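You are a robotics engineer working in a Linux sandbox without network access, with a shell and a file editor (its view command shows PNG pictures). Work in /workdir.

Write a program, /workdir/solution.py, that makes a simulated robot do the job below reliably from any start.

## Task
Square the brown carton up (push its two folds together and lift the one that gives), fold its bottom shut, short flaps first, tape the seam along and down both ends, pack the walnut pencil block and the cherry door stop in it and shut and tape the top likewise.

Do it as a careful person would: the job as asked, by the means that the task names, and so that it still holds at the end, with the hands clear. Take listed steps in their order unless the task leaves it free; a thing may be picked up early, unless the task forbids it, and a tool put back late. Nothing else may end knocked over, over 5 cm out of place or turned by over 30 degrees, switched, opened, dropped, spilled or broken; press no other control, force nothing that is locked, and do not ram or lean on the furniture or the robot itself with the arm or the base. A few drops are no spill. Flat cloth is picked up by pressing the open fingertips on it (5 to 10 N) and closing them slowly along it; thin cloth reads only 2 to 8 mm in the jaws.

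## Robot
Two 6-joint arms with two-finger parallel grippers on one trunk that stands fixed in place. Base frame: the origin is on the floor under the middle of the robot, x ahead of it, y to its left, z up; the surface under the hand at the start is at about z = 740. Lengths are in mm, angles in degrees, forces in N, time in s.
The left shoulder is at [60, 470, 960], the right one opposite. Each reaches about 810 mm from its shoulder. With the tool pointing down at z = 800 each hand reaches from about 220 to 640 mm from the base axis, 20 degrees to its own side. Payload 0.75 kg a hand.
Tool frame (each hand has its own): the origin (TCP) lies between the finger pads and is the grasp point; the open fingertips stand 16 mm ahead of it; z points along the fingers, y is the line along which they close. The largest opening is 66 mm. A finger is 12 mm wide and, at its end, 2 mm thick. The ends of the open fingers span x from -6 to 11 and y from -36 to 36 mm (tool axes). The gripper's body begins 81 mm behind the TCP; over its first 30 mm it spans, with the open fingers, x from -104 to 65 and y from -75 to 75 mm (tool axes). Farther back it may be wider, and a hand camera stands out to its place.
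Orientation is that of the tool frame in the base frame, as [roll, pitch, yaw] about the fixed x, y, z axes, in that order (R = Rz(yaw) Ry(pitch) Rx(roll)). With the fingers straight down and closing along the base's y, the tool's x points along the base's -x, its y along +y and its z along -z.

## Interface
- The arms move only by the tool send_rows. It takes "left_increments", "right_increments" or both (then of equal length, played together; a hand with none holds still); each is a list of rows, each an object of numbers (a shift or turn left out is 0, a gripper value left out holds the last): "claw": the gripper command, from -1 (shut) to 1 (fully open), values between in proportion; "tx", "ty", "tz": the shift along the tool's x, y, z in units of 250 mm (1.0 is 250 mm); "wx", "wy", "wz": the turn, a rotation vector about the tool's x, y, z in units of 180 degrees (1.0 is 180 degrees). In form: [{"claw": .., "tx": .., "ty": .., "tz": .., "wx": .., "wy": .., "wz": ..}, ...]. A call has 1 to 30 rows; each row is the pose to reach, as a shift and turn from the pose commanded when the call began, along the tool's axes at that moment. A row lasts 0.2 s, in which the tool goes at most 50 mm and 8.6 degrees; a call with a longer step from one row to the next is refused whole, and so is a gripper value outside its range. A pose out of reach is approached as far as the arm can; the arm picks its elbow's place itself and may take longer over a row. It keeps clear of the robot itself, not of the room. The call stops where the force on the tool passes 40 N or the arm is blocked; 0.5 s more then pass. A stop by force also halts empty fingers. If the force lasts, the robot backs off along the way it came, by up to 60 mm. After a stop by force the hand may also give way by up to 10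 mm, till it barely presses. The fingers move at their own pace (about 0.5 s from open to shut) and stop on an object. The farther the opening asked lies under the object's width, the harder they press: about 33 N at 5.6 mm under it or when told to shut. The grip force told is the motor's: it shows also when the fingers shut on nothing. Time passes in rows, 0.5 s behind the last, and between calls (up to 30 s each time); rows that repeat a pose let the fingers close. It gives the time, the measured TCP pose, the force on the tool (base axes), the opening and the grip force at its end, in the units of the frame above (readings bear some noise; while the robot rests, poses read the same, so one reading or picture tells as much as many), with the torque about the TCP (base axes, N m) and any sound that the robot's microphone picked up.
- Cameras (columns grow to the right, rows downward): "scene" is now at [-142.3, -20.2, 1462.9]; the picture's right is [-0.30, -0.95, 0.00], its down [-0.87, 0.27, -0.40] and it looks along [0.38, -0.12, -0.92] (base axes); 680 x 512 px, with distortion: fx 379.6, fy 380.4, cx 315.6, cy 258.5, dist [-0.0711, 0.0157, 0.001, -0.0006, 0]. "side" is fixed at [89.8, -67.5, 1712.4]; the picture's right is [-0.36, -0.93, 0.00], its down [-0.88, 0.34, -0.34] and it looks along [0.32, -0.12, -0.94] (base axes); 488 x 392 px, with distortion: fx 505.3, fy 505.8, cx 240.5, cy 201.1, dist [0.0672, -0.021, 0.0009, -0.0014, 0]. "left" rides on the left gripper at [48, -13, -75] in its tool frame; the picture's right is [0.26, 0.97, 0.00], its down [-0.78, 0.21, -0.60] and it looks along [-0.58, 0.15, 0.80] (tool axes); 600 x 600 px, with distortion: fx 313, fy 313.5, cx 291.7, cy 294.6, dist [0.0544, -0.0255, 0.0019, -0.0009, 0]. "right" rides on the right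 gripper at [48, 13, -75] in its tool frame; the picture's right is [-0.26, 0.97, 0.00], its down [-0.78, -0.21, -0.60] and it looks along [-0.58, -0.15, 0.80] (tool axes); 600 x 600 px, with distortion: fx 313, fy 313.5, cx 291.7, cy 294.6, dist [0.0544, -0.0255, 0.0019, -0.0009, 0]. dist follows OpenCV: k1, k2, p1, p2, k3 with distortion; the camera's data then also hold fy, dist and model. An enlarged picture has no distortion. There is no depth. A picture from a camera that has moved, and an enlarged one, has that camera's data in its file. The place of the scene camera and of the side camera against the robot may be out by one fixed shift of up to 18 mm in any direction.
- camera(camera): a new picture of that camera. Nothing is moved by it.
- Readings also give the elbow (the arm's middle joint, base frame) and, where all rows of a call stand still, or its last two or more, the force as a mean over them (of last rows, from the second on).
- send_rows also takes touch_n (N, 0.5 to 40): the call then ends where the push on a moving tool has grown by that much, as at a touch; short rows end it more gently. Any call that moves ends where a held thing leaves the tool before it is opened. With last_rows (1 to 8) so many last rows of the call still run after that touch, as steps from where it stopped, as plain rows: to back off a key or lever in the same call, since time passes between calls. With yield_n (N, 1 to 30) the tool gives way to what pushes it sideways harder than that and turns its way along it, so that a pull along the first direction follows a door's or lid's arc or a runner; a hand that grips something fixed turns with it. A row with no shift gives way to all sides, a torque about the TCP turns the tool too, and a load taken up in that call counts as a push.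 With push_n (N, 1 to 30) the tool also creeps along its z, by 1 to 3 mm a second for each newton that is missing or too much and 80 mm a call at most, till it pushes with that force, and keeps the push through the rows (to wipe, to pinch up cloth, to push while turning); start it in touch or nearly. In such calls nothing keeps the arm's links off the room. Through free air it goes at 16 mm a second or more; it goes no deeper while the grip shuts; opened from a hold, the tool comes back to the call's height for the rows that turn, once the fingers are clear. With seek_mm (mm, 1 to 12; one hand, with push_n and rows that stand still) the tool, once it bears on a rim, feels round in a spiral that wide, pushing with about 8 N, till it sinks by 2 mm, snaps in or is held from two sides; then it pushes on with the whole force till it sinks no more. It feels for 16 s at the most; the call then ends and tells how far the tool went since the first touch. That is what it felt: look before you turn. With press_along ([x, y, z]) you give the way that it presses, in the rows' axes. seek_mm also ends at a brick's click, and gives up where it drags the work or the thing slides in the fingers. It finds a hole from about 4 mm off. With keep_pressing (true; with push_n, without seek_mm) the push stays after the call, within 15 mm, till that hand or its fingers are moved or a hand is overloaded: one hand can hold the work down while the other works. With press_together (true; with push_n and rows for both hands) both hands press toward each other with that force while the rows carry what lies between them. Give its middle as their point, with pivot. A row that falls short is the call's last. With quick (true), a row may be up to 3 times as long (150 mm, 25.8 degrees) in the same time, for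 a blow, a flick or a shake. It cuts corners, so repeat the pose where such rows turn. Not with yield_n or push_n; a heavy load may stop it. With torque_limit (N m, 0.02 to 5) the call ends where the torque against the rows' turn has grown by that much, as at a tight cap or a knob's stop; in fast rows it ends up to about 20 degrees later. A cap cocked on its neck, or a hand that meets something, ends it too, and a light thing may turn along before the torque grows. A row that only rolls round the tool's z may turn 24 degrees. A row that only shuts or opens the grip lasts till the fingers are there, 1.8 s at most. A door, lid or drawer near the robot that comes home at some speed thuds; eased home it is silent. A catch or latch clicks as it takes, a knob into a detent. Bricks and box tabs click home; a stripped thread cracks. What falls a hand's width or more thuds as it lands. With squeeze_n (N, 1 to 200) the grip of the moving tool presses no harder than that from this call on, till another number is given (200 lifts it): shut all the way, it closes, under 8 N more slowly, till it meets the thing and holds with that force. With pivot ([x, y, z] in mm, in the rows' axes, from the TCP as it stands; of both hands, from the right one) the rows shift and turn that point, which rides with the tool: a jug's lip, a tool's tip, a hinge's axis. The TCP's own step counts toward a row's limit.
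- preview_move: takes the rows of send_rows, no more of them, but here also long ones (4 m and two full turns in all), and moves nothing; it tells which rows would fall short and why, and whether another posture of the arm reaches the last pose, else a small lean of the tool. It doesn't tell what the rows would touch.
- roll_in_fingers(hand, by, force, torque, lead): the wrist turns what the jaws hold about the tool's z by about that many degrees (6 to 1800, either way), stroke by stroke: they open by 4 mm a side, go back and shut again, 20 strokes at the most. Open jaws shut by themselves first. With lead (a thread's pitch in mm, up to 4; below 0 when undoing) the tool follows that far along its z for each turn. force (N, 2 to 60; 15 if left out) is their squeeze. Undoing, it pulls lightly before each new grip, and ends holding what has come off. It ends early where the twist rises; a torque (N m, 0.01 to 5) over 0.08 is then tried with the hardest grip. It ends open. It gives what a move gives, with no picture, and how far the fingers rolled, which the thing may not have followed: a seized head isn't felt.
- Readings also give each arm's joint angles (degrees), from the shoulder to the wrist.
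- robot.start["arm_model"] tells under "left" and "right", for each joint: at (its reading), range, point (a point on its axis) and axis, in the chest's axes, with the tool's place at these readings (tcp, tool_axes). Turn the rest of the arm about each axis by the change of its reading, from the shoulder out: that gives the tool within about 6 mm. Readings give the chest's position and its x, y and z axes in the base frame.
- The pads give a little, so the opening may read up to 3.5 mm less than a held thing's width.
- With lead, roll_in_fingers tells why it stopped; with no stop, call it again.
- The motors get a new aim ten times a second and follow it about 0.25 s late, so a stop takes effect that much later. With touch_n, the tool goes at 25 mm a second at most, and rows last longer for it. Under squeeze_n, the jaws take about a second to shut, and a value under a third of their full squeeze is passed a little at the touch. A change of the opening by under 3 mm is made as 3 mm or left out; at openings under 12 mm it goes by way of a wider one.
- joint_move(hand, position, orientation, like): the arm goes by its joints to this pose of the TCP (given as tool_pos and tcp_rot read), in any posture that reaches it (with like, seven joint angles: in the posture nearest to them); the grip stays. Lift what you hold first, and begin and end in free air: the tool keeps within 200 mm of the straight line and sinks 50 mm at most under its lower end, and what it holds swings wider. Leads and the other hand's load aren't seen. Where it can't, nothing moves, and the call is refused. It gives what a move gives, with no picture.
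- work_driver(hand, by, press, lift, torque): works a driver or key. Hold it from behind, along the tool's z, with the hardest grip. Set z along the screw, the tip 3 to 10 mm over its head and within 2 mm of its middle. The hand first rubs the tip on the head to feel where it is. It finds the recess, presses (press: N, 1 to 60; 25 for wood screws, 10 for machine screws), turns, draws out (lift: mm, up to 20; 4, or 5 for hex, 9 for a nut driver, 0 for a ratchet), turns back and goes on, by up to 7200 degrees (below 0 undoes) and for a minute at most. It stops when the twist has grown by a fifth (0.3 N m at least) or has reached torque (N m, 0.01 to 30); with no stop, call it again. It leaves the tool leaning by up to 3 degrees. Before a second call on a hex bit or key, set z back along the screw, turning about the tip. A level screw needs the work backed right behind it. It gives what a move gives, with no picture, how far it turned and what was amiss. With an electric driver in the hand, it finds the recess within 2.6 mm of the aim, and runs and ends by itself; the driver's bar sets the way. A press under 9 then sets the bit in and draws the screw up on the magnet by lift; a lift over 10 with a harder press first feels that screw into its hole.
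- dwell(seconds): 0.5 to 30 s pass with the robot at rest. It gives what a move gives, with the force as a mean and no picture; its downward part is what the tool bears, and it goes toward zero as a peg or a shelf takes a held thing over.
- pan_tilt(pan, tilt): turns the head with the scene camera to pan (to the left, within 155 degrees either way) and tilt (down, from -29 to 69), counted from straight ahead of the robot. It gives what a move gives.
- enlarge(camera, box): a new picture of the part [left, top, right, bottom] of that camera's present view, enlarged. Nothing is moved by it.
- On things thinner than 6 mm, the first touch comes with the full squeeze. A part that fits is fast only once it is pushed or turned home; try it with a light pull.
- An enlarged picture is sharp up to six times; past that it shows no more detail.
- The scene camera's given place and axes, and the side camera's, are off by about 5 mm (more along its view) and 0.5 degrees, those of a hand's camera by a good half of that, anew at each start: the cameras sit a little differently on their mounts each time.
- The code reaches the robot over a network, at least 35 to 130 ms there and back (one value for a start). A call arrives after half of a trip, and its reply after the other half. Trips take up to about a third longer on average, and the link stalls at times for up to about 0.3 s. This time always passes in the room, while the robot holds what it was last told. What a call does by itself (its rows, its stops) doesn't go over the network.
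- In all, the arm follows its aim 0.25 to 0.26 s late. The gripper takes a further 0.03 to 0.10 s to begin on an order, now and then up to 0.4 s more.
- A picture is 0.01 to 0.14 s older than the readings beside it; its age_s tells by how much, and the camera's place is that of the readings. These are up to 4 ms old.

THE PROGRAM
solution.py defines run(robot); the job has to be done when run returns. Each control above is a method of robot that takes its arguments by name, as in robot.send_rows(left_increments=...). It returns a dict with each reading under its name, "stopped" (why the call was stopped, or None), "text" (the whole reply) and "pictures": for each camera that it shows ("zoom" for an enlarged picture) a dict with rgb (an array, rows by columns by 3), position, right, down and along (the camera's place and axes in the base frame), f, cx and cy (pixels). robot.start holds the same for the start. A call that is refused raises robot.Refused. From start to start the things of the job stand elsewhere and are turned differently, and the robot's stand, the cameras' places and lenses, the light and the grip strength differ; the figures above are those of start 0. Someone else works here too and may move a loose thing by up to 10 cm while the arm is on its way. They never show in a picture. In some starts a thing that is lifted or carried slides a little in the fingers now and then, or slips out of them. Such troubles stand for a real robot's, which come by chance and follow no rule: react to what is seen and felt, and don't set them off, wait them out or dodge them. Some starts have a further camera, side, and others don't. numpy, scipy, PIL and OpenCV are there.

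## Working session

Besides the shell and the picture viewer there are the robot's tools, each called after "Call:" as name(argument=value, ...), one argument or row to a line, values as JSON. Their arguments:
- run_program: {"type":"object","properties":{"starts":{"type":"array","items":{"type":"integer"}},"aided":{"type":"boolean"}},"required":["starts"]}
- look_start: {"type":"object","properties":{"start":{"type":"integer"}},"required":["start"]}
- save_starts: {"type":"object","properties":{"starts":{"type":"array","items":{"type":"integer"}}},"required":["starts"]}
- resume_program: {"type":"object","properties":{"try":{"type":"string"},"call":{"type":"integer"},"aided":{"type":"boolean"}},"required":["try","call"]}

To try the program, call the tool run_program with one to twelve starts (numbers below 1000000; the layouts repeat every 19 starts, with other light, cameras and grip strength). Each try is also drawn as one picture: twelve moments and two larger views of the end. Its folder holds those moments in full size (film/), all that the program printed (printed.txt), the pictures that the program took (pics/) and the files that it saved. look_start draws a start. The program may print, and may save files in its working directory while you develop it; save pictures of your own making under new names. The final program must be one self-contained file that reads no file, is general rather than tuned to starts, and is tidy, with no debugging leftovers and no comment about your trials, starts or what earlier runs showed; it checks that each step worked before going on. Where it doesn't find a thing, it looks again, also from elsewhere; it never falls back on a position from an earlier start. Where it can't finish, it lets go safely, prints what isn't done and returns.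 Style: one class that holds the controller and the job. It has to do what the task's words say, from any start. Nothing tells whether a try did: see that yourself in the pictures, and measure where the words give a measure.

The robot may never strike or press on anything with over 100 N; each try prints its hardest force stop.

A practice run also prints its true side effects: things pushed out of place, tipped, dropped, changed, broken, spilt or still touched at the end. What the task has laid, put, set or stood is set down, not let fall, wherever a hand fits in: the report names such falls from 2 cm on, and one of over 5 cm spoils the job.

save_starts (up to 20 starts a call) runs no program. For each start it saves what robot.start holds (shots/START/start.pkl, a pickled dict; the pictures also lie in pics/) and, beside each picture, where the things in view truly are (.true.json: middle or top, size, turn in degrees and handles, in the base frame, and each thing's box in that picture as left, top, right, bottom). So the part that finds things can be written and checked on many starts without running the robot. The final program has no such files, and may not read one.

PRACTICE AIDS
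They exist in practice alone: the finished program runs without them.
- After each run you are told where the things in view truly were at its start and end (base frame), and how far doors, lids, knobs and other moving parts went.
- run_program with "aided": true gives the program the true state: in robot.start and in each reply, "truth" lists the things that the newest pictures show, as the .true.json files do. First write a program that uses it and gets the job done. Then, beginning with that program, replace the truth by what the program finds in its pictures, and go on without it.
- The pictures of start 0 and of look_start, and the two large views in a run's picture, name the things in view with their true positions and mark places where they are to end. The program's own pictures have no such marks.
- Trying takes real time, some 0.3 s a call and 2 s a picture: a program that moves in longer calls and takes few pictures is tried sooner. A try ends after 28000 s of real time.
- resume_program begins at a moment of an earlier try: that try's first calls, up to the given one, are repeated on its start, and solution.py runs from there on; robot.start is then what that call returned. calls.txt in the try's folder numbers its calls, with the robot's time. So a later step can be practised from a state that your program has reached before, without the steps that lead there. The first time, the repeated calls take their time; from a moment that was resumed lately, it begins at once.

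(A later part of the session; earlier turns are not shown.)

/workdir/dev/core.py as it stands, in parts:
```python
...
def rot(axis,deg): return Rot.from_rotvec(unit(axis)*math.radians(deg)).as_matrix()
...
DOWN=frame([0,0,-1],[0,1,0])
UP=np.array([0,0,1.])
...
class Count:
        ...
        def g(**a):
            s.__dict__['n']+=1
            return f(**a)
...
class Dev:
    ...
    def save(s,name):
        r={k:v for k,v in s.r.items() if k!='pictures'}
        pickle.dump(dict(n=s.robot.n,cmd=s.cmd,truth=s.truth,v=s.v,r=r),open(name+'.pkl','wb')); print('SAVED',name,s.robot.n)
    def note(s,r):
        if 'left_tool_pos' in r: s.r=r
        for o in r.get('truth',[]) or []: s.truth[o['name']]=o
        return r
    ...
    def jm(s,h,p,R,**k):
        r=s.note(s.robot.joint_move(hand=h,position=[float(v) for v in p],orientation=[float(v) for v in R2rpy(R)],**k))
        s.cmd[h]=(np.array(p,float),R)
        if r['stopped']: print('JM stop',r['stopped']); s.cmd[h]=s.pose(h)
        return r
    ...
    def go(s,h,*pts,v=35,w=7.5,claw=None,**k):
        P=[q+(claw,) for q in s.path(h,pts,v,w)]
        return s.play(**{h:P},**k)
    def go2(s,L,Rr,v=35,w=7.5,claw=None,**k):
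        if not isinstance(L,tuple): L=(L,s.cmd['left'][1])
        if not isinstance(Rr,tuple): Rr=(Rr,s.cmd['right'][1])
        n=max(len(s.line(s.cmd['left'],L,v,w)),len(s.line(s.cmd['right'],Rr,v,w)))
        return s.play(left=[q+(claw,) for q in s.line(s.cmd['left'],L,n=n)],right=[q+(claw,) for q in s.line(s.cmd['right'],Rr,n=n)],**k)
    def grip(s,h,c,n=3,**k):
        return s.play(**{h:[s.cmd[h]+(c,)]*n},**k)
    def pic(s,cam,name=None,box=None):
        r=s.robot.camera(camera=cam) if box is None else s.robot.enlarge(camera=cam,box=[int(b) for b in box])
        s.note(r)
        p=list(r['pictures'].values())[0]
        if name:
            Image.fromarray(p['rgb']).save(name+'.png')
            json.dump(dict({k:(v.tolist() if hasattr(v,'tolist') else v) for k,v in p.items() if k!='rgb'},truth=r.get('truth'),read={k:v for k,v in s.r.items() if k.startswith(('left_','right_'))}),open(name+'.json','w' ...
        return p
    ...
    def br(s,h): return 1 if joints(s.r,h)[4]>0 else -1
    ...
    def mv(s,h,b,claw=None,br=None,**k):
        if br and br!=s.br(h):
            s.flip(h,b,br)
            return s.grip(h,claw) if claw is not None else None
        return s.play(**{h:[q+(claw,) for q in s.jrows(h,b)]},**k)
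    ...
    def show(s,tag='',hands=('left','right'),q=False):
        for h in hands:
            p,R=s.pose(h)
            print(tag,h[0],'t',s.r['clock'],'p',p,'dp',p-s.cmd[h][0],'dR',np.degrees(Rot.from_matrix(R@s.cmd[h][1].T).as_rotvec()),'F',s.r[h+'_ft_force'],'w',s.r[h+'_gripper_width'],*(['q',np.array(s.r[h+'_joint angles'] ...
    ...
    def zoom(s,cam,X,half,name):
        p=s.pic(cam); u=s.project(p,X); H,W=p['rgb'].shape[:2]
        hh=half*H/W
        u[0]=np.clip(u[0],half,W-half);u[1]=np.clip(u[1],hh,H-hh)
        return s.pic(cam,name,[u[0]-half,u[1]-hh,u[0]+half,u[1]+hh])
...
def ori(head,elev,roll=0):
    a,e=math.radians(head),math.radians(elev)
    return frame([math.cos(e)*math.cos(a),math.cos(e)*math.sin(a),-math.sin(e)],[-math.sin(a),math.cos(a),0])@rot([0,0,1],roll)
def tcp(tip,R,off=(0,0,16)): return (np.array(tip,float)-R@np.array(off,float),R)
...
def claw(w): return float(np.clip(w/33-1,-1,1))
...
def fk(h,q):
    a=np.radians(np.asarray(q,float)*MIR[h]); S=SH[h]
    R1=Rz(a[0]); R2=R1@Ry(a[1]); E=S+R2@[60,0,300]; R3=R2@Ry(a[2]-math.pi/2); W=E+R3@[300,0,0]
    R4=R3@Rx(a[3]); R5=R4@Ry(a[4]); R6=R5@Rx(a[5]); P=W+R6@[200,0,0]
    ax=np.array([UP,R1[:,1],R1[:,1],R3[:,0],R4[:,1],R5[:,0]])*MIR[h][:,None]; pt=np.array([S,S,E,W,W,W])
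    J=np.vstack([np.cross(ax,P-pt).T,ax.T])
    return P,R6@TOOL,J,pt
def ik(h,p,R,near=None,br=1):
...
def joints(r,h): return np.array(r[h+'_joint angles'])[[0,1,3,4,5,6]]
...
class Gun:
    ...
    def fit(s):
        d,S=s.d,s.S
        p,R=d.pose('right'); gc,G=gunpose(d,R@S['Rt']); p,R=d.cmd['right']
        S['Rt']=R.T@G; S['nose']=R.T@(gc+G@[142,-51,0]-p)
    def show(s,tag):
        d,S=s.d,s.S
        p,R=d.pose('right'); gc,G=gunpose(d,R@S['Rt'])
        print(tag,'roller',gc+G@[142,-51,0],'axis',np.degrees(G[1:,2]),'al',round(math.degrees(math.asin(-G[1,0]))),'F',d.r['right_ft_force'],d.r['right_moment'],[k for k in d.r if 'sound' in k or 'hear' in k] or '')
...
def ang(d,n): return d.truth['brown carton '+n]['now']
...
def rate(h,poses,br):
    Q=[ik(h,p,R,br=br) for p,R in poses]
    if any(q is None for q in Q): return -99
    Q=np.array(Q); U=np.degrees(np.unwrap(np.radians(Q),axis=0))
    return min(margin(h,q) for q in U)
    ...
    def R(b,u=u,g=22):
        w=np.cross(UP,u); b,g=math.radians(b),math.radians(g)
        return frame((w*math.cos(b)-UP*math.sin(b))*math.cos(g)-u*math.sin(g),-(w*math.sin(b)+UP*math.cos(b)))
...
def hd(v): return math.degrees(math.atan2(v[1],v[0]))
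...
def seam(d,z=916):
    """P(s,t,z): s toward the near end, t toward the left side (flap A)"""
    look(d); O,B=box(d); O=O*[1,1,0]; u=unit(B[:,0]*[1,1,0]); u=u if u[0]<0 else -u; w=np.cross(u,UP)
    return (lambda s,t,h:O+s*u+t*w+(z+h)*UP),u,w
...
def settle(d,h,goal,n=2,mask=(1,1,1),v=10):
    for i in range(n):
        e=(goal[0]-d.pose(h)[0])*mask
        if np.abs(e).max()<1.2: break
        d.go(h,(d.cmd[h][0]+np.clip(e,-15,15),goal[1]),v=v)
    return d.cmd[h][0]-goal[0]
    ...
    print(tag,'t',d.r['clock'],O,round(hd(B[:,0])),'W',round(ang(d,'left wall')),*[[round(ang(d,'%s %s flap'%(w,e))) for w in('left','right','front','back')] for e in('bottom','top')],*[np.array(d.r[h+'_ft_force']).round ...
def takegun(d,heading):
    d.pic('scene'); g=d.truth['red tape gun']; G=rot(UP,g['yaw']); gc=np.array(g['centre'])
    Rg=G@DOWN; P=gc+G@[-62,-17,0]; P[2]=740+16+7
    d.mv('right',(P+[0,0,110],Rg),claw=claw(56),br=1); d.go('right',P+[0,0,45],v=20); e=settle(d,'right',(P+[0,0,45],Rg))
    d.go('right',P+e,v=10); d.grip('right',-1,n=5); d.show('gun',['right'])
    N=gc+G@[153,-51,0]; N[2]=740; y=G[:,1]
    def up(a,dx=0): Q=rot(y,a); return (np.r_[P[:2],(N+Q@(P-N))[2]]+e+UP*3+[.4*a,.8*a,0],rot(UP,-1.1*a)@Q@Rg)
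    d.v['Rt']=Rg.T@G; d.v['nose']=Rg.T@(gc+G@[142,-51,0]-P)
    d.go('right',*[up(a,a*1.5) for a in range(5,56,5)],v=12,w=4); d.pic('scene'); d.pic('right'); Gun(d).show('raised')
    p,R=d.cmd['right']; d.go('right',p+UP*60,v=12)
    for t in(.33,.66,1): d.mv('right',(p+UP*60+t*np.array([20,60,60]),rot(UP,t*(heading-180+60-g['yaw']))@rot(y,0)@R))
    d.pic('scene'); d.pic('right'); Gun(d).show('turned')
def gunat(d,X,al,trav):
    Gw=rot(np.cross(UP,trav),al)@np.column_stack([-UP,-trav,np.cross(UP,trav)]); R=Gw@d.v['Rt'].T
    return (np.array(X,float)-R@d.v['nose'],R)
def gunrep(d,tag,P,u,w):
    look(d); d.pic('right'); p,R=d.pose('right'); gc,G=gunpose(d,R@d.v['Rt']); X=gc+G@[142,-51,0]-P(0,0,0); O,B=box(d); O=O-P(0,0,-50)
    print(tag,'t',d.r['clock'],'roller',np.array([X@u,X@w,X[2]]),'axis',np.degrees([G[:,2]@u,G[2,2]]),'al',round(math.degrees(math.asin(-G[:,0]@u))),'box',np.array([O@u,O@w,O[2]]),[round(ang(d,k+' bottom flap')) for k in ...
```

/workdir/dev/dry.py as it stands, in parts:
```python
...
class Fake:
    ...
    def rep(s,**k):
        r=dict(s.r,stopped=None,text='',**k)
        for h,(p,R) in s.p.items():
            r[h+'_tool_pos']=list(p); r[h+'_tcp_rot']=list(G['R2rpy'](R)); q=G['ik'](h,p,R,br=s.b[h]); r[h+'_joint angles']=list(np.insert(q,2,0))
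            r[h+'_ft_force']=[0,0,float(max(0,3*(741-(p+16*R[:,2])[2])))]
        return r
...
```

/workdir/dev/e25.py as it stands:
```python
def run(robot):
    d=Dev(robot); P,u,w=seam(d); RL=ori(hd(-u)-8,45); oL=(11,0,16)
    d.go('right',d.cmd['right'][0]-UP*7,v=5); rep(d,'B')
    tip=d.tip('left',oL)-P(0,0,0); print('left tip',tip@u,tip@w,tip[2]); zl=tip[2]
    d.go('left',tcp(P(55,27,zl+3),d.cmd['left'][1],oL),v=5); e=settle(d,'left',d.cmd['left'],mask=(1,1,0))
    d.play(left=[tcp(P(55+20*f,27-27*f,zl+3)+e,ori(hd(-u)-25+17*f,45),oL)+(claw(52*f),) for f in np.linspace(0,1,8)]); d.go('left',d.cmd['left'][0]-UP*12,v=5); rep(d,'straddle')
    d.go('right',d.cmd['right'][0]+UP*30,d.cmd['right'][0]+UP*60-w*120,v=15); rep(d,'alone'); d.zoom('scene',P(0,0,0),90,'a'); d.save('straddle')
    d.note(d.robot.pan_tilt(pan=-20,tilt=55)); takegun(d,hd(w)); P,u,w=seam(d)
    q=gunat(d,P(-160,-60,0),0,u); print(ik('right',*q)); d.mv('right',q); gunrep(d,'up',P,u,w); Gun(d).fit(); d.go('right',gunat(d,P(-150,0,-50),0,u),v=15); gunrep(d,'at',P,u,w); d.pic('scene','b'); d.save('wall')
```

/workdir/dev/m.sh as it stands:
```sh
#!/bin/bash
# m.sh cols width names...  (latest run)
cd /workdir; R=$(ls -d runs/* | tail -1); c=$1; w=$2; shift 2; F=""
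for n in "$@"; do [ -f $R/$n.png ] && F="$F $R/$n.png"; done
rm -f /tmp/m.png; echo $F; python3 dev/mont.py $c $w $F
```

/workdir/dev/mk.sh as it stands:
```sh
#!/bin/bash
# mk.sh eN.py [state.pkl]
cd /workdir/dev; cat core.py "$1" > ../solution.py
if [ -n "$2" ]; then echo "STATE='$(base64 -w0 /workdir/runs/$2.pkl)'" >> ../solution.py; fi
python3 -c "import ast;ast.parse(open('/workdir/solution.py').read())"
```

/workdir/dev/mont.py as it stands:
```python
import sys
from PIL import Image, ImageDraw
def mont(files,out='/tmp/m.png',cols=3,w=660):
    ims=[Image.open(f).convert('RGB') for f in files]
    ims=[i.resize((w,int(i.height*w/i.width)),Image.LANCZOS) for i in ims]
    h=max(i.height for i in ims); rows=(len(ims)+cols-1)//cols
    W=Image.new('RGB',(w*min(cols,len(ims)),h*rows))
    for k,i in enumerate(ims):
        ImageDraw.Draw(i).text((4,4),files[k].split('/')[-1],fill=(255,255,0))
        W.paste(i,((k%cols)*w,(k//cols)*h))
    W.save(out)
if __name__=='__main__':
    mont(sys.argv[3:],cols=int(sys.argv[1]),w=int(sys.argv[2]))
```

Call:
resume_program(
  try="042_start15",
  call=329,
  aided=true,
)

```text
start 15: the program ran to its end; ended at 393 s after 19 calls; force stops 0; side effects: order back bottom is still touched; order front bottom is still touched; order gun is still touched; picture: runs/043_start15/film.png
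truly, at the start (base frame, mm): brown carton middle [445.0, -130.0, 742.0], turned -90.0 degrees; walnut pencil block middle [553.0, 168.0, 759.0], turned -99.0 degrees; brown carton inside top [400.0, -130.0, 818.0], turned -90.0 degrees; cherry door stop middle [381.0, 168.0, 757.0], turned 78.0 degrees; brown carton left bottom flap middle [360.0, -100.0, 748.0], turned to 0.0 degrees (shut 90.0, open 0.0); brown carton front bottom flap middle [356.0, -130.0, 742.0], turned to 0.0 degrees (shut 90.0, open 0.0); brown carton left wall middle [445.0, -100.0, 748.0], turned to 2.0 degrees (shut 90.0, open 0.0); brown carton back bottom flap middle [356.0, -280.0, 751.0], turned to 0.0 degrees (shut 90.0, open 0.0); brown carton back wall middle [445.0, -280.0, 751.0], turned to 178.0 degrees (shut 90.0, open 0.0); brown carton right bottom flap middle [360.0, -310.0, 744.0], turned to -0.0 degrees (shut 90.0, open 0.0); brown carton left top flap middle [530.0, -100.0, 748.0], turned to 0.0 degrees (shut 90.0, open 0.0); brown carton front top flap middle [534.0, -130.0, 742.0], turned to 0.0 degrees (shut 90.0, open 0.0); brown carton right wall middle [445.0, -310.0, 744.0], turned to 2.0 degrees (shut 90.0, open 0.0); brown carton back top flap middle [534.0, -280.0, 751.0], turned to 0.0 degrees (shut 90.0, open 0.0); red tape gun middle [465.0, -480.0, 769.0], turned 0.0 degrees; carton leaflet middle [745.0, -130.0, 873.0], turned -90.0 degrees
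truly, at the end (base frame, mm): brown carton middle [398.0, -146.0, 866.0], turned -16.0 degrees; walnut pencil block middle [553.0, 168.0, 759.0], turned -99.0 degrees; brown carton inside top [420.0, -73.0, 911.0], turned -16.0 degrees; cherry door stop middle [385.0, 168.0, 757.0], turned 80.0 degrees; brown carton left bottom flap middle [354.0, -53.0, 914.0], turned to 89.4 degrees (shut 90.0, open 0.0); brown carton back bottom flap middle [431.0, -35.0, 924.0], turned to 79.2 degrees (shut 90.0, open 0.0); brown carton front bottom flap middle [409.0, -110.0, 920.0], turned to 85.4 degrees (shut 90.0, open 0.0); brown carton left wall middle [318.0, -42.0, 866.0], turned to 89.8 degrees (shut 90.0, open 0.0); red tape gun middle [611.0, -129.0, 1005.0], turned 174.0 degrees; brown carton back wall middle [442.0, 1.0, 866.0], turned to 90.2 degrees (shut 90.0, open 0.0); brown carton right bottom flap middle [486.0, -92.0, 914.0], turned to 89.4 degrees (shut 90.0, open 0.0); brown carton left top flap middle [317.0, -42.0, 782.0], turned to -1.2 degrees (shut 90.0, open 0.0); brown carton back top flap middle [442.0, 2.0, 778.0], turned to -0.8 degrees (shut 90.0, open 0.0); brown carton right wall middle [523.0, -103.0, 866.0], turned to 89.8 degrees (shut 90.0, open 0.0); brown carton front top flap middle [399.0, -144.0, 778.0], turned to 2.6 degrees (shut 90.0, open 0.0); brown carton right top flap middle [523.0, -103.0, 782.0], turned to 0.0 degrees (shut 90.0, open 0.0)
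truly, parts that move: brown carton left bottom flap turns from 90 (shut) to 0 (open) degrees: 0 at the start, 0 to 89.7 on the way, 89.4 at the end; brown carton front bottom flap turns from 90 (shut) to 0 (open) degrees: 0 at the start, 0 to 85.4 on the way, 85.4 at the end; brown carton left wall turns from 90 (shut) to 0 (open) degrees: 2 at the start, 2 to 92.2 on the way, 89.8 at the end; brown carton back bottom flap turns from 90 (shut) to 0 (open) degrees: 0 at the start, 0 to 90 on the way, 79.2 at the end; brown carton back wall turns from 90 (shut) to 0 (open) degrees: 178 at the start, 87.8 to 178 on the way, 90.2 at the end; brown carton right bottom flap turns from 90 (shut) to 0 (open) degrees: -0 at the start, -0 to 89.7 on the way, 89.4 at the end; brown carton left top flap turns from 90 (shut) to 0 (open) degrees: 0 at the start, -1.2 to 0 on the way, -1.2 at the end; brown carton front top flap turns from 90 (shut) to 0 (open) degrees: 0 at the start, 0 to 7.1 on the way, 2.6 at the end
off t 383.5 [421. -70. 866.] -16 W 90 [87, 87, 52, 52] [-1, 0, 1, -2] [ 1. -2. -2.] [-4. -2. -3.] [ -0.   3. -26.] [ -0.  -1. -10.] 21.7
held t 390.5 [420.5 -72.5 866. ] -17 W 90 [89, 89, 85, 78] [-1, 0, 3, -1] [-2.  2.  9.] [-2. -1. -3.] [-0. -1.  7.] [  0.  -0. -10.] 21.7
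SAVED wall 348
```

```bash
cd /workdir/dev; ./m.sh 3 450 a b c d e f
```

```text
runs/043_start15/a.png runs/043_start15/b.png
```

View /tmp/m.png

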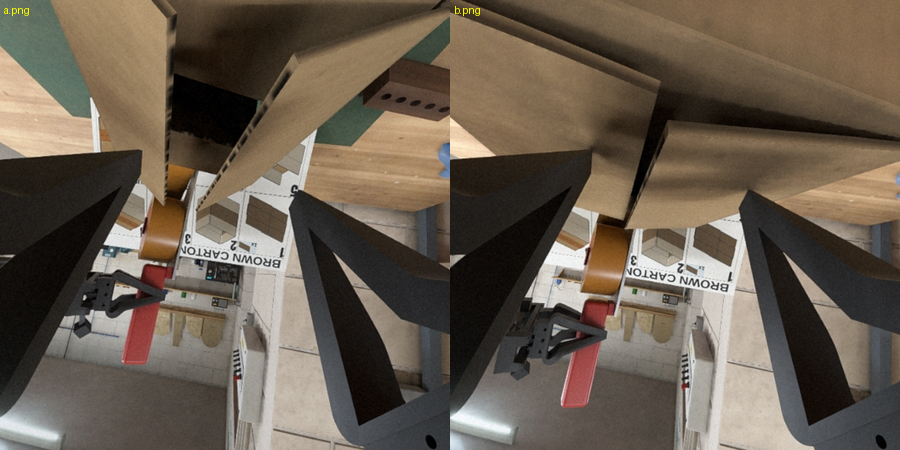

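```bash
cd /workdir/dev; cat > e28.py <<'EOF'
def run(robot):
    d=Dev(robot); P,u,w=seam(d)
    d.go('left',d.cmd['left'][0]-UP*22-w*3,v=5); rep(d,'held')
    P,u,w=seam(d); G=lambda s,z,al=0:gunat(d,P(s,0,z),al,u); R=lambda t:gunrep(d,t,P,u,w)
    d.save('wall')
    if min(ang(d,'front bottom flap'),ang(d,'back bottom flap'))<84: return
    for s in(-118,-106): d.go('right',G(s,-35),v=4); R(s)
    for z in(-15,5): d.go('right',G(-107,z),v=5); R(z)
    d.go('right',G(-107,14,3),G(-102,17,6),G(-95,14,10),v=4); R('edge'); d.pic('left','c')
    for s in(-60,-10): d.go('right',G(s,9,10),v=6); R(s)
    d.pic('left','d'); d.zoom('side',P(-50,0,0),70,'e'); d.zoom('scene',P(-50,0,0),50,'f'); d.save('mid')
EOF
./mk.sh e28.py 043_start15/wall; python3 dry.py 15 xx
```

```text
dry ok
```

Call:
resume_program(
  try="043_start15",
  call=348,
  aided=true,
)

```text
start 15: the program ran to its end; ended at 413 s after 41 calls; force stops 0; side effects: order back bottom is still touched; order front bottom is still touched; order gun is still touched; picture: runs/044_start15/film.png
truly, at the start (base frame, mm): brown carton middle [445.0, -130.0, 742.0], turned -90.0 degrees; walnut pencil block middle [553.0, 168.0, 759.0], turned -99.0 degrees; brown carton inside top [400.0, -130.0, 818.0], turned -90.0 degrees; cherry door stop middle [381.0, 168.0, 757.0], turned 78.0 degrees; brown carton left bottom flap middle [360.0, -100.0, 748.0], turned to 0.0 degrees (shut 90.0, open 0.0); brown carton front bottom flap middle [356.0, -130.0, 742.0], turned to 0.0 degrees (shut 90.0, open 0.0); brown carton left wall middle [445.0, -100.0, 748.0], turned to 2.0 degrees (shut 90.0, open 0.0); brown carton back bottom flap middle [356.0, -280.0, 751.0], turned to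 0.0 degrees (shut 90.0, open 0.0); brown carton back wall middle [445.0, -280.0, 751.0], turned to 178.0 degrees (shut 90.0, open 0.0); brown carton right bottom flap middle [360.0, -310.0, 744.0], turned to -0.0 degrees (shut 90.0, open 0.0); brown carton left top flap middle [530.0, -100.0, 748.0], turned to 0.0 degrees (shut 90.0, open 0.0); brown carton front top flap middle [534.0, -130.0, 742.0], turned to 0.0 degrees (shut 90.0, open 0.0); brown carton right wall middle [445.0, -310.0, 744.0], turned to 2.0 degrees (shut 90.0, open 0.0); brown carton back top flap middle [534.0, -280.0, 751.0], turned to 0.0 degrees (shut 90.0, open 0.0); red tape gun middle [465.0, -480.0, 769.0], turned 0.0 degrees; carton leaflet middle [745.0, -130.0, 873.0], turned -90.0 degrees
truly, at the end (base frame, mm): brown carton middle [396.0, -153.0, 866.0], turned -16.0 degrees; walnut pencil block middle [553.0, 168.0, 759.0], turned -99.0 degrees; brown carton inside top [418.0, -79.0, 911.0], turned -16.0 degrees; cherry door stop middle [385.0, 168.0, 757.0], turned 80.0 degrees; brown carton left bottom flap middle [353.0, -60.0, 913.0], turned to 90.0 degrees (shut 90.0, open 0.0); brown carton back bottom flap middle [430.0, -43.0, 917.0], turned to 90.3 degrees (shut 90.0, open 0.0); brown carton left wall middle [316.0, -49.0, 866.0], turned to 89.5 degrees (shut 90.0, open 0.0); brown carton front bottom flap middle [407.0, -116.0, 916.0], turned to 90.3 degrees (shut 90.0, open 0.0); red tape gun middle [457.0, -90.0, 1079.0], turned -8.0 degrees; brown carton back wall middle [441.0, -6.0, 866.0], turned to 90.5 degrees (shut 90.0, open 0.0); brown carton right bottom flap middle [485.0, -99.0, 913.0], turned to 90.0 degrees (shut 90.0, open 0.0); brown carton left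 top flap middle [315.0, -49.0, 781.0], turned to -1.2 degrees (shut 90.0, open 0.0); brown carton back top flap middle [442.0, -2.0, 778.0], turned to -5.6 degrees (shut 90.0, open 0.0); brown carton right wall middle [521.0, -110.0, 866.0], turned to 89.5 degrees (shut 90.0, open 0.0); brown carton front top flap middle [398.0, -148.0, 777.0], turned to 7.8 degrees (shut 90.0, open 0.0); brown carton right top flap middle [521.0, -110.0, 781.0], turned to 0.0 degrees (shut 90.0, open 0.0)
truly, parts that move: brown carton left bottom flap turns from 90 (shut) to 0 (open) degrees: 0 at the start, 0 to 90 on the way, 90 at the end; brown carton front bottom flap turns from 90 (shut) to 0 (open) degrees: 0 at the start, 0 to 90.3 on the way, 90.3 at the end; brown carton left wall turns from 90 (shut) to 0 (open) degrees: 2 at the start, 2 to 91 on the way, 89.5 at the end; brown carton back bottom flap turns from 90 (shut) to 0 (open) degrees: 0 at the start, 0 to 90.3 on the way, 90.3 at the end; brown carton back wall turns from 90 (shut) to 0 (open) degrees: 178 at the start, 89 to 178 on the way, 90.5 at the end; brown carton right bottom flap turns from 90 (shut) to 0 (open) degrees: -0 at the start, -0 to 90 on the way, 90 at the end; brown carton left top flap turns from 90 (shut) to 0 (open) degrees: 0 at the start, -1.2 to 0 on the way, -1.2 at the end; brown carton front top flap turns from 90 (shut) to 0 (open) degrees: 0 at the start, 0 to 7.8 on the way, 7.8 at the end
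held t 395.1 [418.5 -78.  866. ] -16 W 90 [90, 90, 90, 90] [-1, 0, 7, -5] [-5.  6. 20.] [ 6.  3. -6.] [-1. -5. 22.] [  7.   0. -27.] 21.7
SAVED wall 355
-118 t 397.3 roller [-120.8    1.2  -49.9] axis [1.5 0.2] al -1 box [0. 0. 0.] [90, 90] F [-5.4  3.4 -5. ] [ 5.7  3.4 19.5] [] 
-106 t 399.1 roller [-120.1   -2.6  -49.5] axis [2.3 0.1] al 1 box [0. 0. 0.] [90, 90] F [-7.3  3.6 -5.2] [ 5.8  4.2 19.6] [] 
-15 t 401.1 roller [-121.2   -7.   -34.8] axis [0.8 1. ] al 1 box [0. 0. 0.] [90, 90] F [-2.8  0.4 -6.5] [ 6.7  3.6 19. ] [] 
5 t 402.9 roller [-121.7   -5.9  -15.4] axis [0.5 1. ] al 0 box [-0.1 -0.5  0. ] [90, 90] F [-2.7  0.4 -7.3] [ 6.6  4.2 18.7] [] 
edge t 406.8 roller [-111.7   -1.3    8.7] axis [ 2.4 -0.9] al 11 box [-0.1 -0.5  0. ] [90, 90] F [-6.   3.4 -3. ] [ 4.9  3.6 20.4] [] 
-60 t 409.4 roller [-67.8   4.7  14.1] axis [ 2.3 -2. ] al 11 box [-0.3 -1.   0. ] [90, 90] F [-3.8  2.9  1.6] [ 5.1  2.1 19.2] [] 
-10 t 412.1 roller [-15.9   5.3  14.2] axis [ 0.8 -1.9] al 10 box [-0.3 -1.   0. ] [90, 90] F [-3.6  3.2 -1.6] [ 5.5  2.5 19.9] [] 
SAVED mid 389
```

```bash
cd /workdir/dev; ./m.sh 2 500 c d e f
```

```text
runs/044_start15/c.png runs/044_start15/d.png runs/044_start15/e.png runs/044_start15/f.png
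```

View /tmp/m.png

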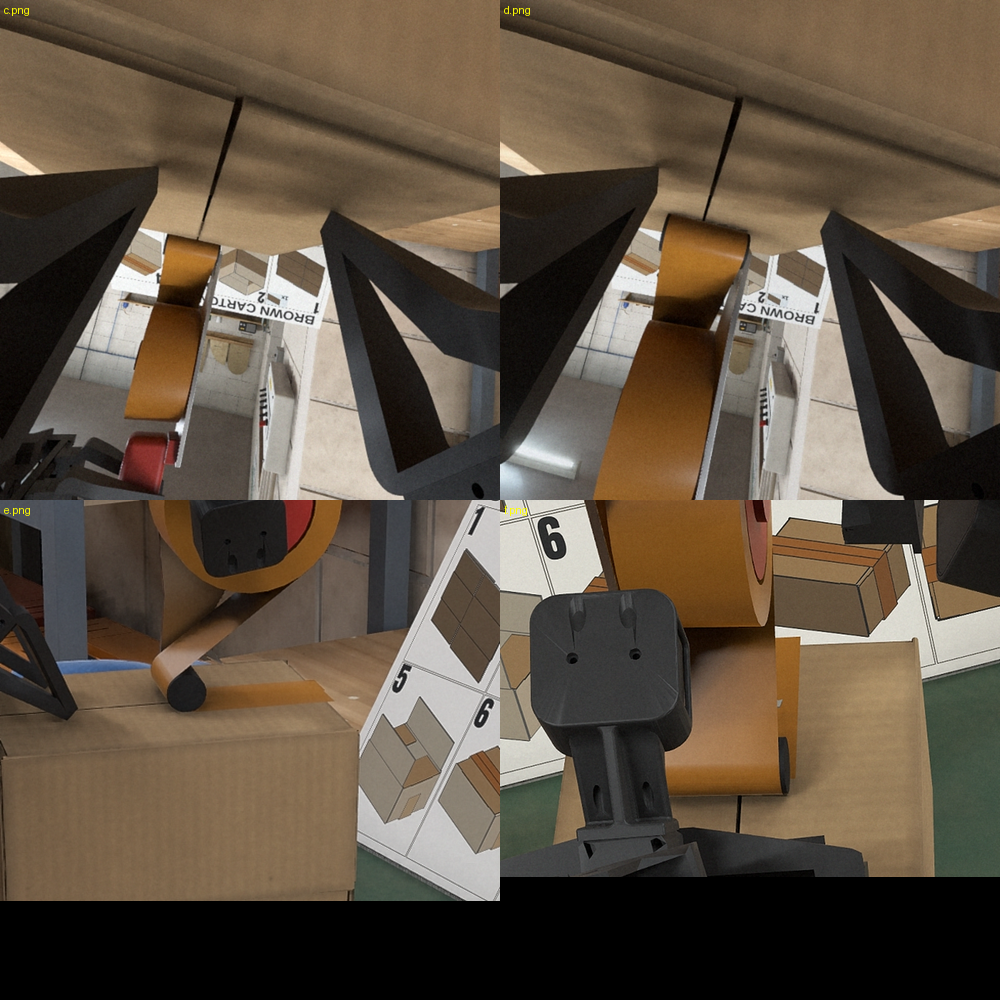

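```bash
cd /workdir/dev; cat > e29.py <<'EOF'
def run(robot):
    d=Dev(robot); P,u,w=seam(d); G=lambda s,z,al=0:gunat(d,P(s,-3,z),al,u); oL=(11,0,16)
    def R(t):
        gunrep(d,t,P,u,w); x=[l for l in d.r['text'].splitlines() if not l.startswith(('left','right','clock','chest','head'))]
        if x: print(x)
    RL=ori(hd(-w)+15,38)
    d.go('left',d.cmd['left'][0]+UP*50,d.cmd['left'][0]+UP*70+w*90,v=15); R('left off'); d.mv('left',tcp(P(10,56,40),RL,oL),claw=-1); e=settle(d,'left',d.cmd['left'])
    d.go('left',tcp(P(10,56,-22)+e,RL,oL),v=8); R('left on')
    d.go('right',G(40,9,20),G(95,9,40),v=6); R(95)
    d.go('right',G(106,9,50),G(113,3,60),G(112,-8,70),v=4,w=4); R('edge')
    d.go('right',G(110,-25,75),G(110,-45,75),v=5); R('down'); d.zoom('side',P(90,0,-20),70,'a'); d.save('down')
    d.go('right',G(112,-45,60),v=5,w=4); R(60); d.zoom('side',P(90,0,-20),70,'b')
    d.go('right',G(132,-55,45),v=5,w=4); R('out45'); d.zoom('side',P(90,0,-20),70,'c')
    d.go('right',G(150,-55,30),v=5,w=4); R('out30'); d.zoom('side',P(90,0,-20),70,'d')
    d.go('right',G(190,-45,30),v=5,w=4); R('away'); d.zoom('side',P(90,0,-20),70,'e'); d.zoom('scene',P(90,0,-20),70,'f'); d.save('away')
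EOF
./mk.sh e29.py 044_start15/mid; python3 dry.py 15 xx
```

```text
left off t 412.1 roller [-15.6   6.2  14.2] axis [ 0.8 -1.9] al 10 box [0. 0. 0.] [90, 90] F [0. 0. 0.] [0. 0. 0.] [] 
left on t 412.1 roller [-15.6   6.2  14.2] axis [ 0.8 -1.9] al 10 box [0. 0. 0.] [90, 90] F [0. 0. 0.] [0. 0. 0.] [] 
LIMIT right [ 229.7  -30.8 1123.2] [ 67.7  -9.  129.3 175.1  33.  -36.1]

    d.go('right',G(40,9,20),G(95,9,40),v=6); R(95)
    ~~~~^^^^^^^^^^^^^^^^^^^^^^^^^^^^^^^^^^^
  File "/workdir/solution.py", line 103, in go
    return s.play(**{h:P},**k)
           ~~~~~~^^^^^^^^^^^^^
  File "/workdir/solution.py", line 63, in play
    if not s.check(h,paths[h]): raise RuntimeError('limit')
                                ^^^^^^^^^^^^^^^^^^^^^^^^^^^
RuntimeError: limit
```

```bash
cd /workdir/dev; cat > f1.py <<'EOF'
from core import *
def gpose(X,al,trav,flip,tau=0):
    G0=np.eye(3); Rg=DOWN@rot([0,0,1],180*flip); Rg=rot([0,1,0],-tau)@Rg; Rt=Rg.T; nose=Rg.T@np.array([204,-34,6.])
    Gw=rot(np.cross(UP,trav),al)@np.column_stack([-UP,-trav,np.cross(UP,trav)]); R=Gw@Rt.T
    return (np.array(X,float)-R@nose,R)
def path(O,psi,top,flip,tau=0,aend=50):
    u=rot(UP,psi)[:,0]; P=lambda s,z:np.array([O[0],O[1],top+z])+s*u
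    return [gpose(P(s,z),a,u,flip,tau) for s,z,a in((-150,-50,0),(-120,-50,0),(-120,14,0),(-50,14,0),(0,14,5),(60,14,15),(120,14,40),(120,-50,aend),(120,-50,20),(160,-50,20))]
if __name__=='__main__':
  for top in(916,848):
    for O in((400,-170),(420,-100),(460,-60),(480,0)):
        print(top,O)
        for flip,br in((0,1),(0,-1),(1,1),(1,-1)):
            print('  flip',flip,'br',br,[round(rate('right',path(O,psi,top,flip),br)) for psi in range(80,201,10)])
EOF
python3 f1.py; python3 -c "print(list(range(80,201,10)))"
```

```text
916 (400, -170)
  flip 0 br 1 [-99, 15, 18, -83, -76, -67, -55, -38, -18, 7, 15, 16, -99]
  flip 0 br -1 [-99, 15, 12, -112, -104, -96, -86, -74, -63, -48, -30, -19, -99]
  flip 1 br 1 [-99, 15, 12, -112, -104, -96, -86, -74, -63, -48, -30, -19, -99]
  flip 1 br -1 [-99, 15, 27, 21, 21, 21, 21, 24, 26, 20, 15, 16, -99]
916 (420, -100)
  flip 0 br 1 [-99, -99, 3, 8, -81, -70, -57, -37, -16, 6, 18, -99, -99]
  flip 0 br -1 [-99, -99, 3, 5, -112, -101, -89, -75, -62, -48, -34, -99, -99]
  flip 1 br 1 [-99, -99, 3, 5, -112, -101, -89, -75, -62, -48, -34, -99, -99]
  flip 1 br -1 [-99, -99, 3, 22, 21, 21, 21, 22, 27, 30, 18, -99, -99]
916 (460, -60)
  flip 0 br 1 [-99, -99, -99, 5, -85, -72, -55, -32, -10, 13, -99, -99, -99]
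  flip 0 br -1 [-99, -99, -99, 5, -120, -106, -89, -73, -58, -44, -99, -99, -99]
  flip 1 br 1 [-99, -99, -99, 5, -120, -106, -89, -73, -58, -44, -99, -99, -99]
  flip 1 br -1 [-99, -99, -99, 5, 19, 18, 18, 20, 25, 16, -99, -99, -99]
916 (480, 0)
  flip 0 br 1 [-99, -99, -99, -99, -99, -83, -63, -36, -10, -99, -99, -99, -99]
  flip 0 br -1 [-99, -99, -99, -99, -99, -120, -99, -77, -58, -99, -99, -99, -99]
  flip 1 br 1 [-99, -99, -99, -99, -99, -120, -99, -77, -58, -99, -99, -99, -99]
  flip 1 br -1 [-99, -99, -99, -99, -99, 14, 13, 15, 18, -99, -99, -99, -99]
848 (400, -170)
  flip 0 br 1 [-99, 10, 12, -78, -70, -59, -46, -32, -16, 5, 13, 13, -99]
  flip 0 br -1 [-99, 10, 4, -102, -92, -83, -74, -65, -58, -53, -50, -47, -99]
  flip 1 br 1 [-99, 10, 4, -102, -92, -83, -74, -65, -58, -53, -50, -47, -99]
  flip 1 br -1 [-99, 10, 20, 28, 35, 36, 36, 33, 27, 18, 13, 13, -99]
848 (420, -100)
  flip 0 br 1 [-99, -99, -1, 5, -74, -62, -47, -31, -15, 4, 14, -99, -99]
  flip 0 br -1 [-99, -99, -1, 1, -103, -90, -79, -68, -59, -52, -46, -99, -99]
  flip 1 br 1 [-99, -99, -1, 1, -103, -90, -79, -68, -59, -52, -46, -99, -99]
  flip 1 br -1 [-99, -99, -1, 15, 25, 33, 34, 35, 33, 25, 14, -99, -99]
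848 (460, -60)
  flip 0 br 1 [-99, -99, -99, 0, -76, -62, -45, -26, -9, 10, -99, -99, -99]
  flip 0 br -1 [-99, -99, -99, 0, -111, -95, -81, -68, -57, -48, -99, -99, -99]
  flip 1 br 1 [-99, -99, -99, 0, -111, -95, -81, -68, -57, -48, -99, -99, -99]
  flip 1 br -1 [-99, -99, -99, 0, 17, 27, 30, 31, 24, 12, -99, -99, -99]
848 (480, 0)
  flip 0 br 1 [-99, -99, -99, -99, -99, -71, -51, -28, -9, -99, -99, -99, -99]
  flip 0 br -1 [-99, -99, -99, -99, -99, -108, -88, -71, -57, -99, -99, -99, -99]
  flip 1 br 1 [-99, -99, -99, -99, -99, -108, -88, -71, -57, -99, -99, -99, -99]
  flip 1 br -1 [-99, -99, -99, -99, -99, 15, 24, 25, 14, -99, -99, -99, -99]
[80, 90, 100, 110, 120, 130, 140, 150, 160, 170, 180, 190, 200]
```

```bash
cd /workdir/dev; cat > f2.py <<'EOF'
from f1 import *
print(gpose([0,0,0],0,np.array([-1,0,0.]),0,30)[1][:,2])
print(list(range(110,191,10)))
for top in(916,848):
    for O in((400,-170),(420,-100),(460,-60)):
        print(top,O)
        for tau in(-25,-10,20,35,45,55):
            print('  tau',tau,[round(rate('right',path(O,psi,top,0,tau,45),1)) for psi in range(110,191,10)])
EOF
python3 f2.py
```

```text
[ 0.   0.9 -0.5]
[110, 120, 130, 140, 150, 160, 170, 180, 190]
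916 (400, -170)
  tau -25 [-46, -37, -27, -16, -2, 14, 27, 21, 12]
  tau -10 [-68, -59, -48, -33, -16, 3, 22, 20, 16]
  tau 20 [-168, -88, -91, -94, -104, -181, -235, 13, 16]
  tau 35 [-67, -65, -63, -61, -63, -64, -61, -48, -99]
  tau 45 [-99, -54, -52, -51, -53, -52, -47, -99, -99]
  tau 55 [-99, -46, -43, -44, -45, -43, -39, -99, -99]
916 (420, -100)
  tau -25 [2, -39, -28, -17, -3, 11, 21, 11, -99]
  tau -10 [5, -62, -50, -34, -16, 2, 22, 16, -99]
  tau 20 [4, -80, -84, -89, -99, -156, -225, 8, -99]
  tau 35 [-99, -58, -56, -54, -57, -61, -63, -99, -99]
  tau 45 [-99, -99, -45, -43, -46, -47, -99, -99, -99]
  tau 55 [-99, -99, -99, -35, -38, -99, -99, -99, -99]
916 (460, -60)
  tau -25 [5, -38, -26, -14, 0, 14, 7, -99, -99]
  tau -10 [9, -65, -49, -31, -11, 8, 14, -99, -99]
  tau 20 [-99, -184, -76, -81, -94, -182, -99, -99, -99]
  tau 35 [-99, -99, -48, -46, -51, -99, -99, -99, -99]
  tau 45 [-99, -99, -99, -35, -39, -99, -99, -99, -99]
  tau 55 [-99, -99, -99, -99, -99, -99, -99, -99, -99]
848 (400, -170)
  tau -25 [-45, -37, -27, -15, -2, 15, 20, 13, 5]
  tau -10 [-63, -54, -42, -29, -15, 2, 21, 19, 11]
  tau 20 [-105, -101, -94, -86, -76, -62, -31, 8, 10]
  tau 35 [-78, -78, -78, -78, -80, -86, -349, -257, 12]
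  tau 45 [-66, -64, -63, -63, -67, -69, -71, -69, -99]
  tau 55 [-99, -54, -51, -54, -56, -57, -57, -52, -99]
848 (420, -100)
  tau -25 [2, -37, -27, -16, -3, 11, 14, 4, -99]
  tau -10 [4, -57, -44, -30, -14, 1, 20, 11, -99]
  tau 20 [9, -105, -98, -89, -78, -60, -27, 4, -99]
  tau 35 [-99, -70, -70, -70, -73, -81, -399, -251, -99]
  tau 45 [-99, -99, -55, -54, -59, -63, -68, -99, -99]
  tau 55 [-99, -99, -45, -44, -48, -51, -99, -99, -99]
848 (460, -60)
  tau -25 [5, -36, -25, -13, 0, 12, 0, -99, -99]
  tau -10 [7, -58, -43, -26, -10, 6, 9, -99, -99]
  tau 20 [-99, -110, -102, -92, -77, -54, -17, -99, -99]
  tau 35 [-99, -99, -61, -61, -66, -77, -99, -99, -99]
  tau 45 [-99, -99, -46, -45, -51, -57, -99, -99, -99]
  tau 55 [-99, -99, -99, -35, -41, -99, -99, -99, -99]
```

```bash
cd /workdir/dev; cat > f2.py <<'EOF'
from f1 import *
for tau,flip,br in((45,0,1),(45,1,1),(0,1,-1)):
    print(tau,flip,br)
    for q in path((420,-100),150,916,flip,tau,45)[::2]+path((420,-100),150,916,flip,tau,45)[7:8]: print(ik('right',*q,br=br))
print(list(range(110,191,10)))
for top in(916,848):
    for O in((400,-170),(420,-100),(460,-60)):
        print(top,O)
        for tau in(20,35,45):
            print('  tau',tau,[round(rate('right',path(O,psi,top,1,tau,45),1)) for psi in range(110,191,10)],[round(rate('right',path(O,psi,top,1,tau,45),-1)) for psi in range(110,191,10)])
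EOF
python3 f2.py
```

```text
45 0 1
[ 19.6  24.6  64.7  32.7  58.  130.2]
[ 22.4  21.6  57.1  28.2  65.7 139. ]
[ 40.3   5.5  79.8  13.4  51.1 154. ]
[  87.4   10.3   85.1  -55.5   62.1 -152.3]
[  72.3    3.5   96.7  -35.6   41.6 -157.2]
[  90.3   15.8   93.3  -65.7   59.9 -138.9]
45 1 1
[ 19.6  24.6  64.7  32.7  58.  -49.8]
[ 22.4  21.6  57.1  28.2  65.7 -41. ]
[ 40.3   5.5  79.8  13.4  51.1 -26. ]
[ 87.4  10.3  85.1 -55.5  62.1  27.7]
[ 72.3   3.5  96.7 -35.6  41.6  22.8]
[ 90.3  15.8  93.3 -65.7  59.9  41.1]
0 1 -1
[ 14.6  23.   95.4 -64.9 -51.9  52.8]
[ 17.5  14.5  95.2 -69.8 -46.1  62. ]
[ 35.    0.8 113.3 -48.7 -34.2  38.3]
[ 77.8   0.5 119.8  32.5 -34.7 -67.6]
[ 65.8   2.7 126.    9.2 -39.1 -27.2]
[ 80.3  10.3 124.2  27.9 -48.  -64.5]
[110, 120, 130, 140, 150, 160, 170, 180, 190]
916 (400, -170)
  tau 20 [-168, 3, 3, 8, 4, -23, -85, -27, 12] [0, -90, -96, -103, -119, -203, -265, 13, 16]
  tau 35 [15, 17, 25, 28, 22, 13, 13, 12, -99] [-71, -73, -76, -81, -86, -91, -94, -91, -99]
  tau 45 [-99, 31, 36, 43, 35, 28, 26, -99, -99] [-99, -65, -67, -69, -73, -76, -77, -99, -99]
916 (420, -100)
  tau 20 [4, 0, 5, 6, 2, 2, -64, -39, -99] [4, -85, -92, -101, -114, -177, -225, 8, -99]
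  tau 35 [-99, 15, 21, 28, 23, 13, 11, -99, -99] [-99, -70, -73, -78, -83, -90, -99, -99, -99]
  tau 45 [-99, -99, 28, 41, 37, 29, -99, -99, -99] [-99, -99, -65, -67, -71, -75, -99, -99, -99]
916 (460, -60)
  tau 20 [-99, -184, 6, 7, 4, -24, -99, -99, -99] [-99, -4, -89, -99, -113, -204, -99, -99, -99]
  tau 35 [-99, -99, 23, 31, 23, -99, -99, -99, -99] [-99, -99, -70, -75, -81, -99, -99, -99, -99]
  tau 45 [-99, -99, -99, 33, 22, -99, -99, -99, -99] [-99, -99, -99, -65, -69, -99, -99, -99, -99]
848 (400, -170)
  tau 20 [-123, -117, -112, -106, -100, -92, -69, -44, -21] [1, 1, 1, 8, 3, 18, 14, 13, 10]
  tau 35 [1, 7, 14, 16, 12, 3, -193, -112, -22] [-78, -78, -81, -87, -96, -106, -373, -292, 12]
  tau 45 [14, 18, 25, 30, 25, 16, 11, 15, -99] [-66, -66, -69, -74, -80, -87, -95, -103, -99]
848 (420, -100)
  tau 20 [9, -128, -120, -113, -104, -91, -65, -47, -99] [9, 1, 2, 2, 1, 11, 16, 17, -99]
  tau 35 [-99, 2, 11, 16, 14, 4, -242, -105, -99] [-99, -72, -77, -84, -93, -105, -422, -285, -99]
  tau 45 [-99, -99, 23, 31, 27, 18, 11, -99, -99] [-99, -99, -67, -71, -77, -85, -96, -99, -99]
848 (460, -60)
  tau 20 [-99, -140, -128, -119, -107, -88, -60, -99, -99] [-99, -2, -1, 1, -1, 11, 13, -99, -99]
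  tau 35 [-99, -99, 12, 19, 15, 3, -99, -99, -99] [-99, -99, -74, -82, -92, -106, -99, -99, -99]
  tau 45 [-99, -99, 11, 30, 28, 17, -99, -99, -99] [-99, -99, -64, -69, -76, -84, -99, -99, -99]
```

```bash
cd /workdir/dev; python3 - <<'EOF'
s=open('core.py').read()
a=s.index('def takegun'); b=s.index('def gunat')
s=s[:a]+'''def jgo(d,h,qb,n):
    qa=ik(h,*d.cmd[h],br=d.br(h))
    for t in np.arange(1,n+1)/n:
        q=qa+(qb-qa)*t; p,R=fk(h,q)[:2]; d.jm(h,p,R,like=[float(v) for v in np.insert(q,2,0)]); print('jgo',q,np.abs(joints(d.r,h)-q).max().round(),p,R[2,2].round(2),p+R@d.v.get('nose',np.zeros(3)))
def takegun(d):
    d.pic('scene'); g=d.truth['red tape gun']; gc=np.array(g['centre']); P=gc+rot(UP,g['yaw'])@[-56,-17,0]; P[2]=740+16+7
    def Rof(sk): return rot(UP,g['yaw']+sk+180)@DOWN
    sk=max((0,-6,6,-12,12),key=lambda k:min(10,175-abs(ik('right',P,Rof(k))[5]))-abs(k)*.1); Rg=Rof(sk); G=rot(UP,g['yaw']+sk); turn=np.sign(ik('right',P,Rg)[5]); print('skew',sk,ik('right',P,Rg))
    d.mv('right',(P+[0,0,130],Rg),claw=claw(56),br=1); d.go('right',P+[0,0,45],v=20); e=settle(d,'right',(P+[0,0,45],Rg))
    d.go('right',P+e,v=10); d.grip('right',-1,n=5); d.show('gun',['right'])
    N=G@[209,-34,-23]; y=G[:,1]
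    def up(a): Q=rot(y,a); return (np.r_[P[:2],740-(Q@N)[2]]+e+UP*3+[.4*a,.4*a,0],rot(UP,turn*1.1*a)@Q@Rg)
    d.v['Rt']=Rg.T@G; d.v['nose']=Rg.T@G@[198,-34,6]
    d.go('right',*[up(a) for a in range(5,56,5)],v=12,w=4); p,R=d.cmd['right']; d.go('right',p+UP*60,v=12); d.pic('scene'); d.pic('right'); Gun(d).show('raised')
'''+s[b:]
open('core.py','w').write(s)
EOF
cat > e30.py <<'EOF'
def run(robot):
    d=Dev(robot); P,u,w=seam(d); oL=(11,0,16)
    d.go('right',d.cmd['right'][0]-UP*7,v=5)
    d.go2(d.cmd['left'][0]+UP*60+w*20,d.cmd['right'][0]+UP*65-w*20,v=8); d.go('right',d.cmd['right'][0]-w*130); rep(d,'off')
    d.note(d.robot.pan_tilt(pan=-20,tilt=55)); P,u,w=seam(d); RL=ori(hd(-u),45)
    d.go('left',tcp(P(70,-5,80),RL,oL),claw=1); e=settle(d,'left',d.cmd['left']); d.go('left',tcp(P(70,-5,-26)+e,RL,oL),v=8); rep(d,'held')
    takegun(d); d.save('raised'); P,u,w=seam(d)
    q=gunat(d,P(-170,-130,30),0,u); jgo(d,'right',ik('right',*q,br=-1),6); gunrep(d,'up',P,u,w); d.save('up'); Gun(d).fit(); d.go('right',gunat(d,P(-150,0,10),0,u),gunat(d,P(-145,0,-35),0,u),v=15); gunrep(d,'at',P,u,w); d.pic('scene','a'); d.pic('right','b'); d.save('wall')
EOF
./mk.sh e30.py 040_start15/AB; sed 's/Gun(d).fit(); //' ../solution.py > /tmp/s.py; cp ../solution.py /tmp/keep.py; cp /tmp/s.py ../solution.py; python3 dry.py 15 jgo skew 2>/dev/null; cp /tmp/keep.py ../solution.py
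```

```text
dry ok
skew 12 [ -4.4  24.3 120.7   0.   35.  163.6]
jgo [ 17.1  21.4  89.7 -48.8  76.1 120.8] 0.0 [ 527.2 -479.   972.6] -0.68 [ 569.9 -331.4  843. ]
jgo [ 14.4  20.7  89.5 -55.4  48.1 111. ] 0.0 [ 613.4 -454.2  990.8] -0.63 [ 606.3 -292.7  871.3]
jgo [ 11.8  19.9  89.2 -62.   20.2 101.2] 0.0 [ 668.5 -405.6 1030.9] -0.46 [ 613.  -264.4  899.1]
jgo [  9.1  19.2  89.  -68.6  -7.8  91.5] 0.0 [ 679.8 -345.3 1077.8] -0.26 [ 600.2 -249.5  920.1]
jgo [  6.4  18.5  88.7 -75.2 -35.8  81.7] 0.0 [ 646.  -290.5 1117.7] -0.1 [ 575.9 -246.2  934.7]
jgo [  3.7  17.7  88.5 -81.8 -63.8  71.9] 0.0 [ 576.  -258.5 1144. ] -0.0 [ 542.4 -250.4  946. ]
```

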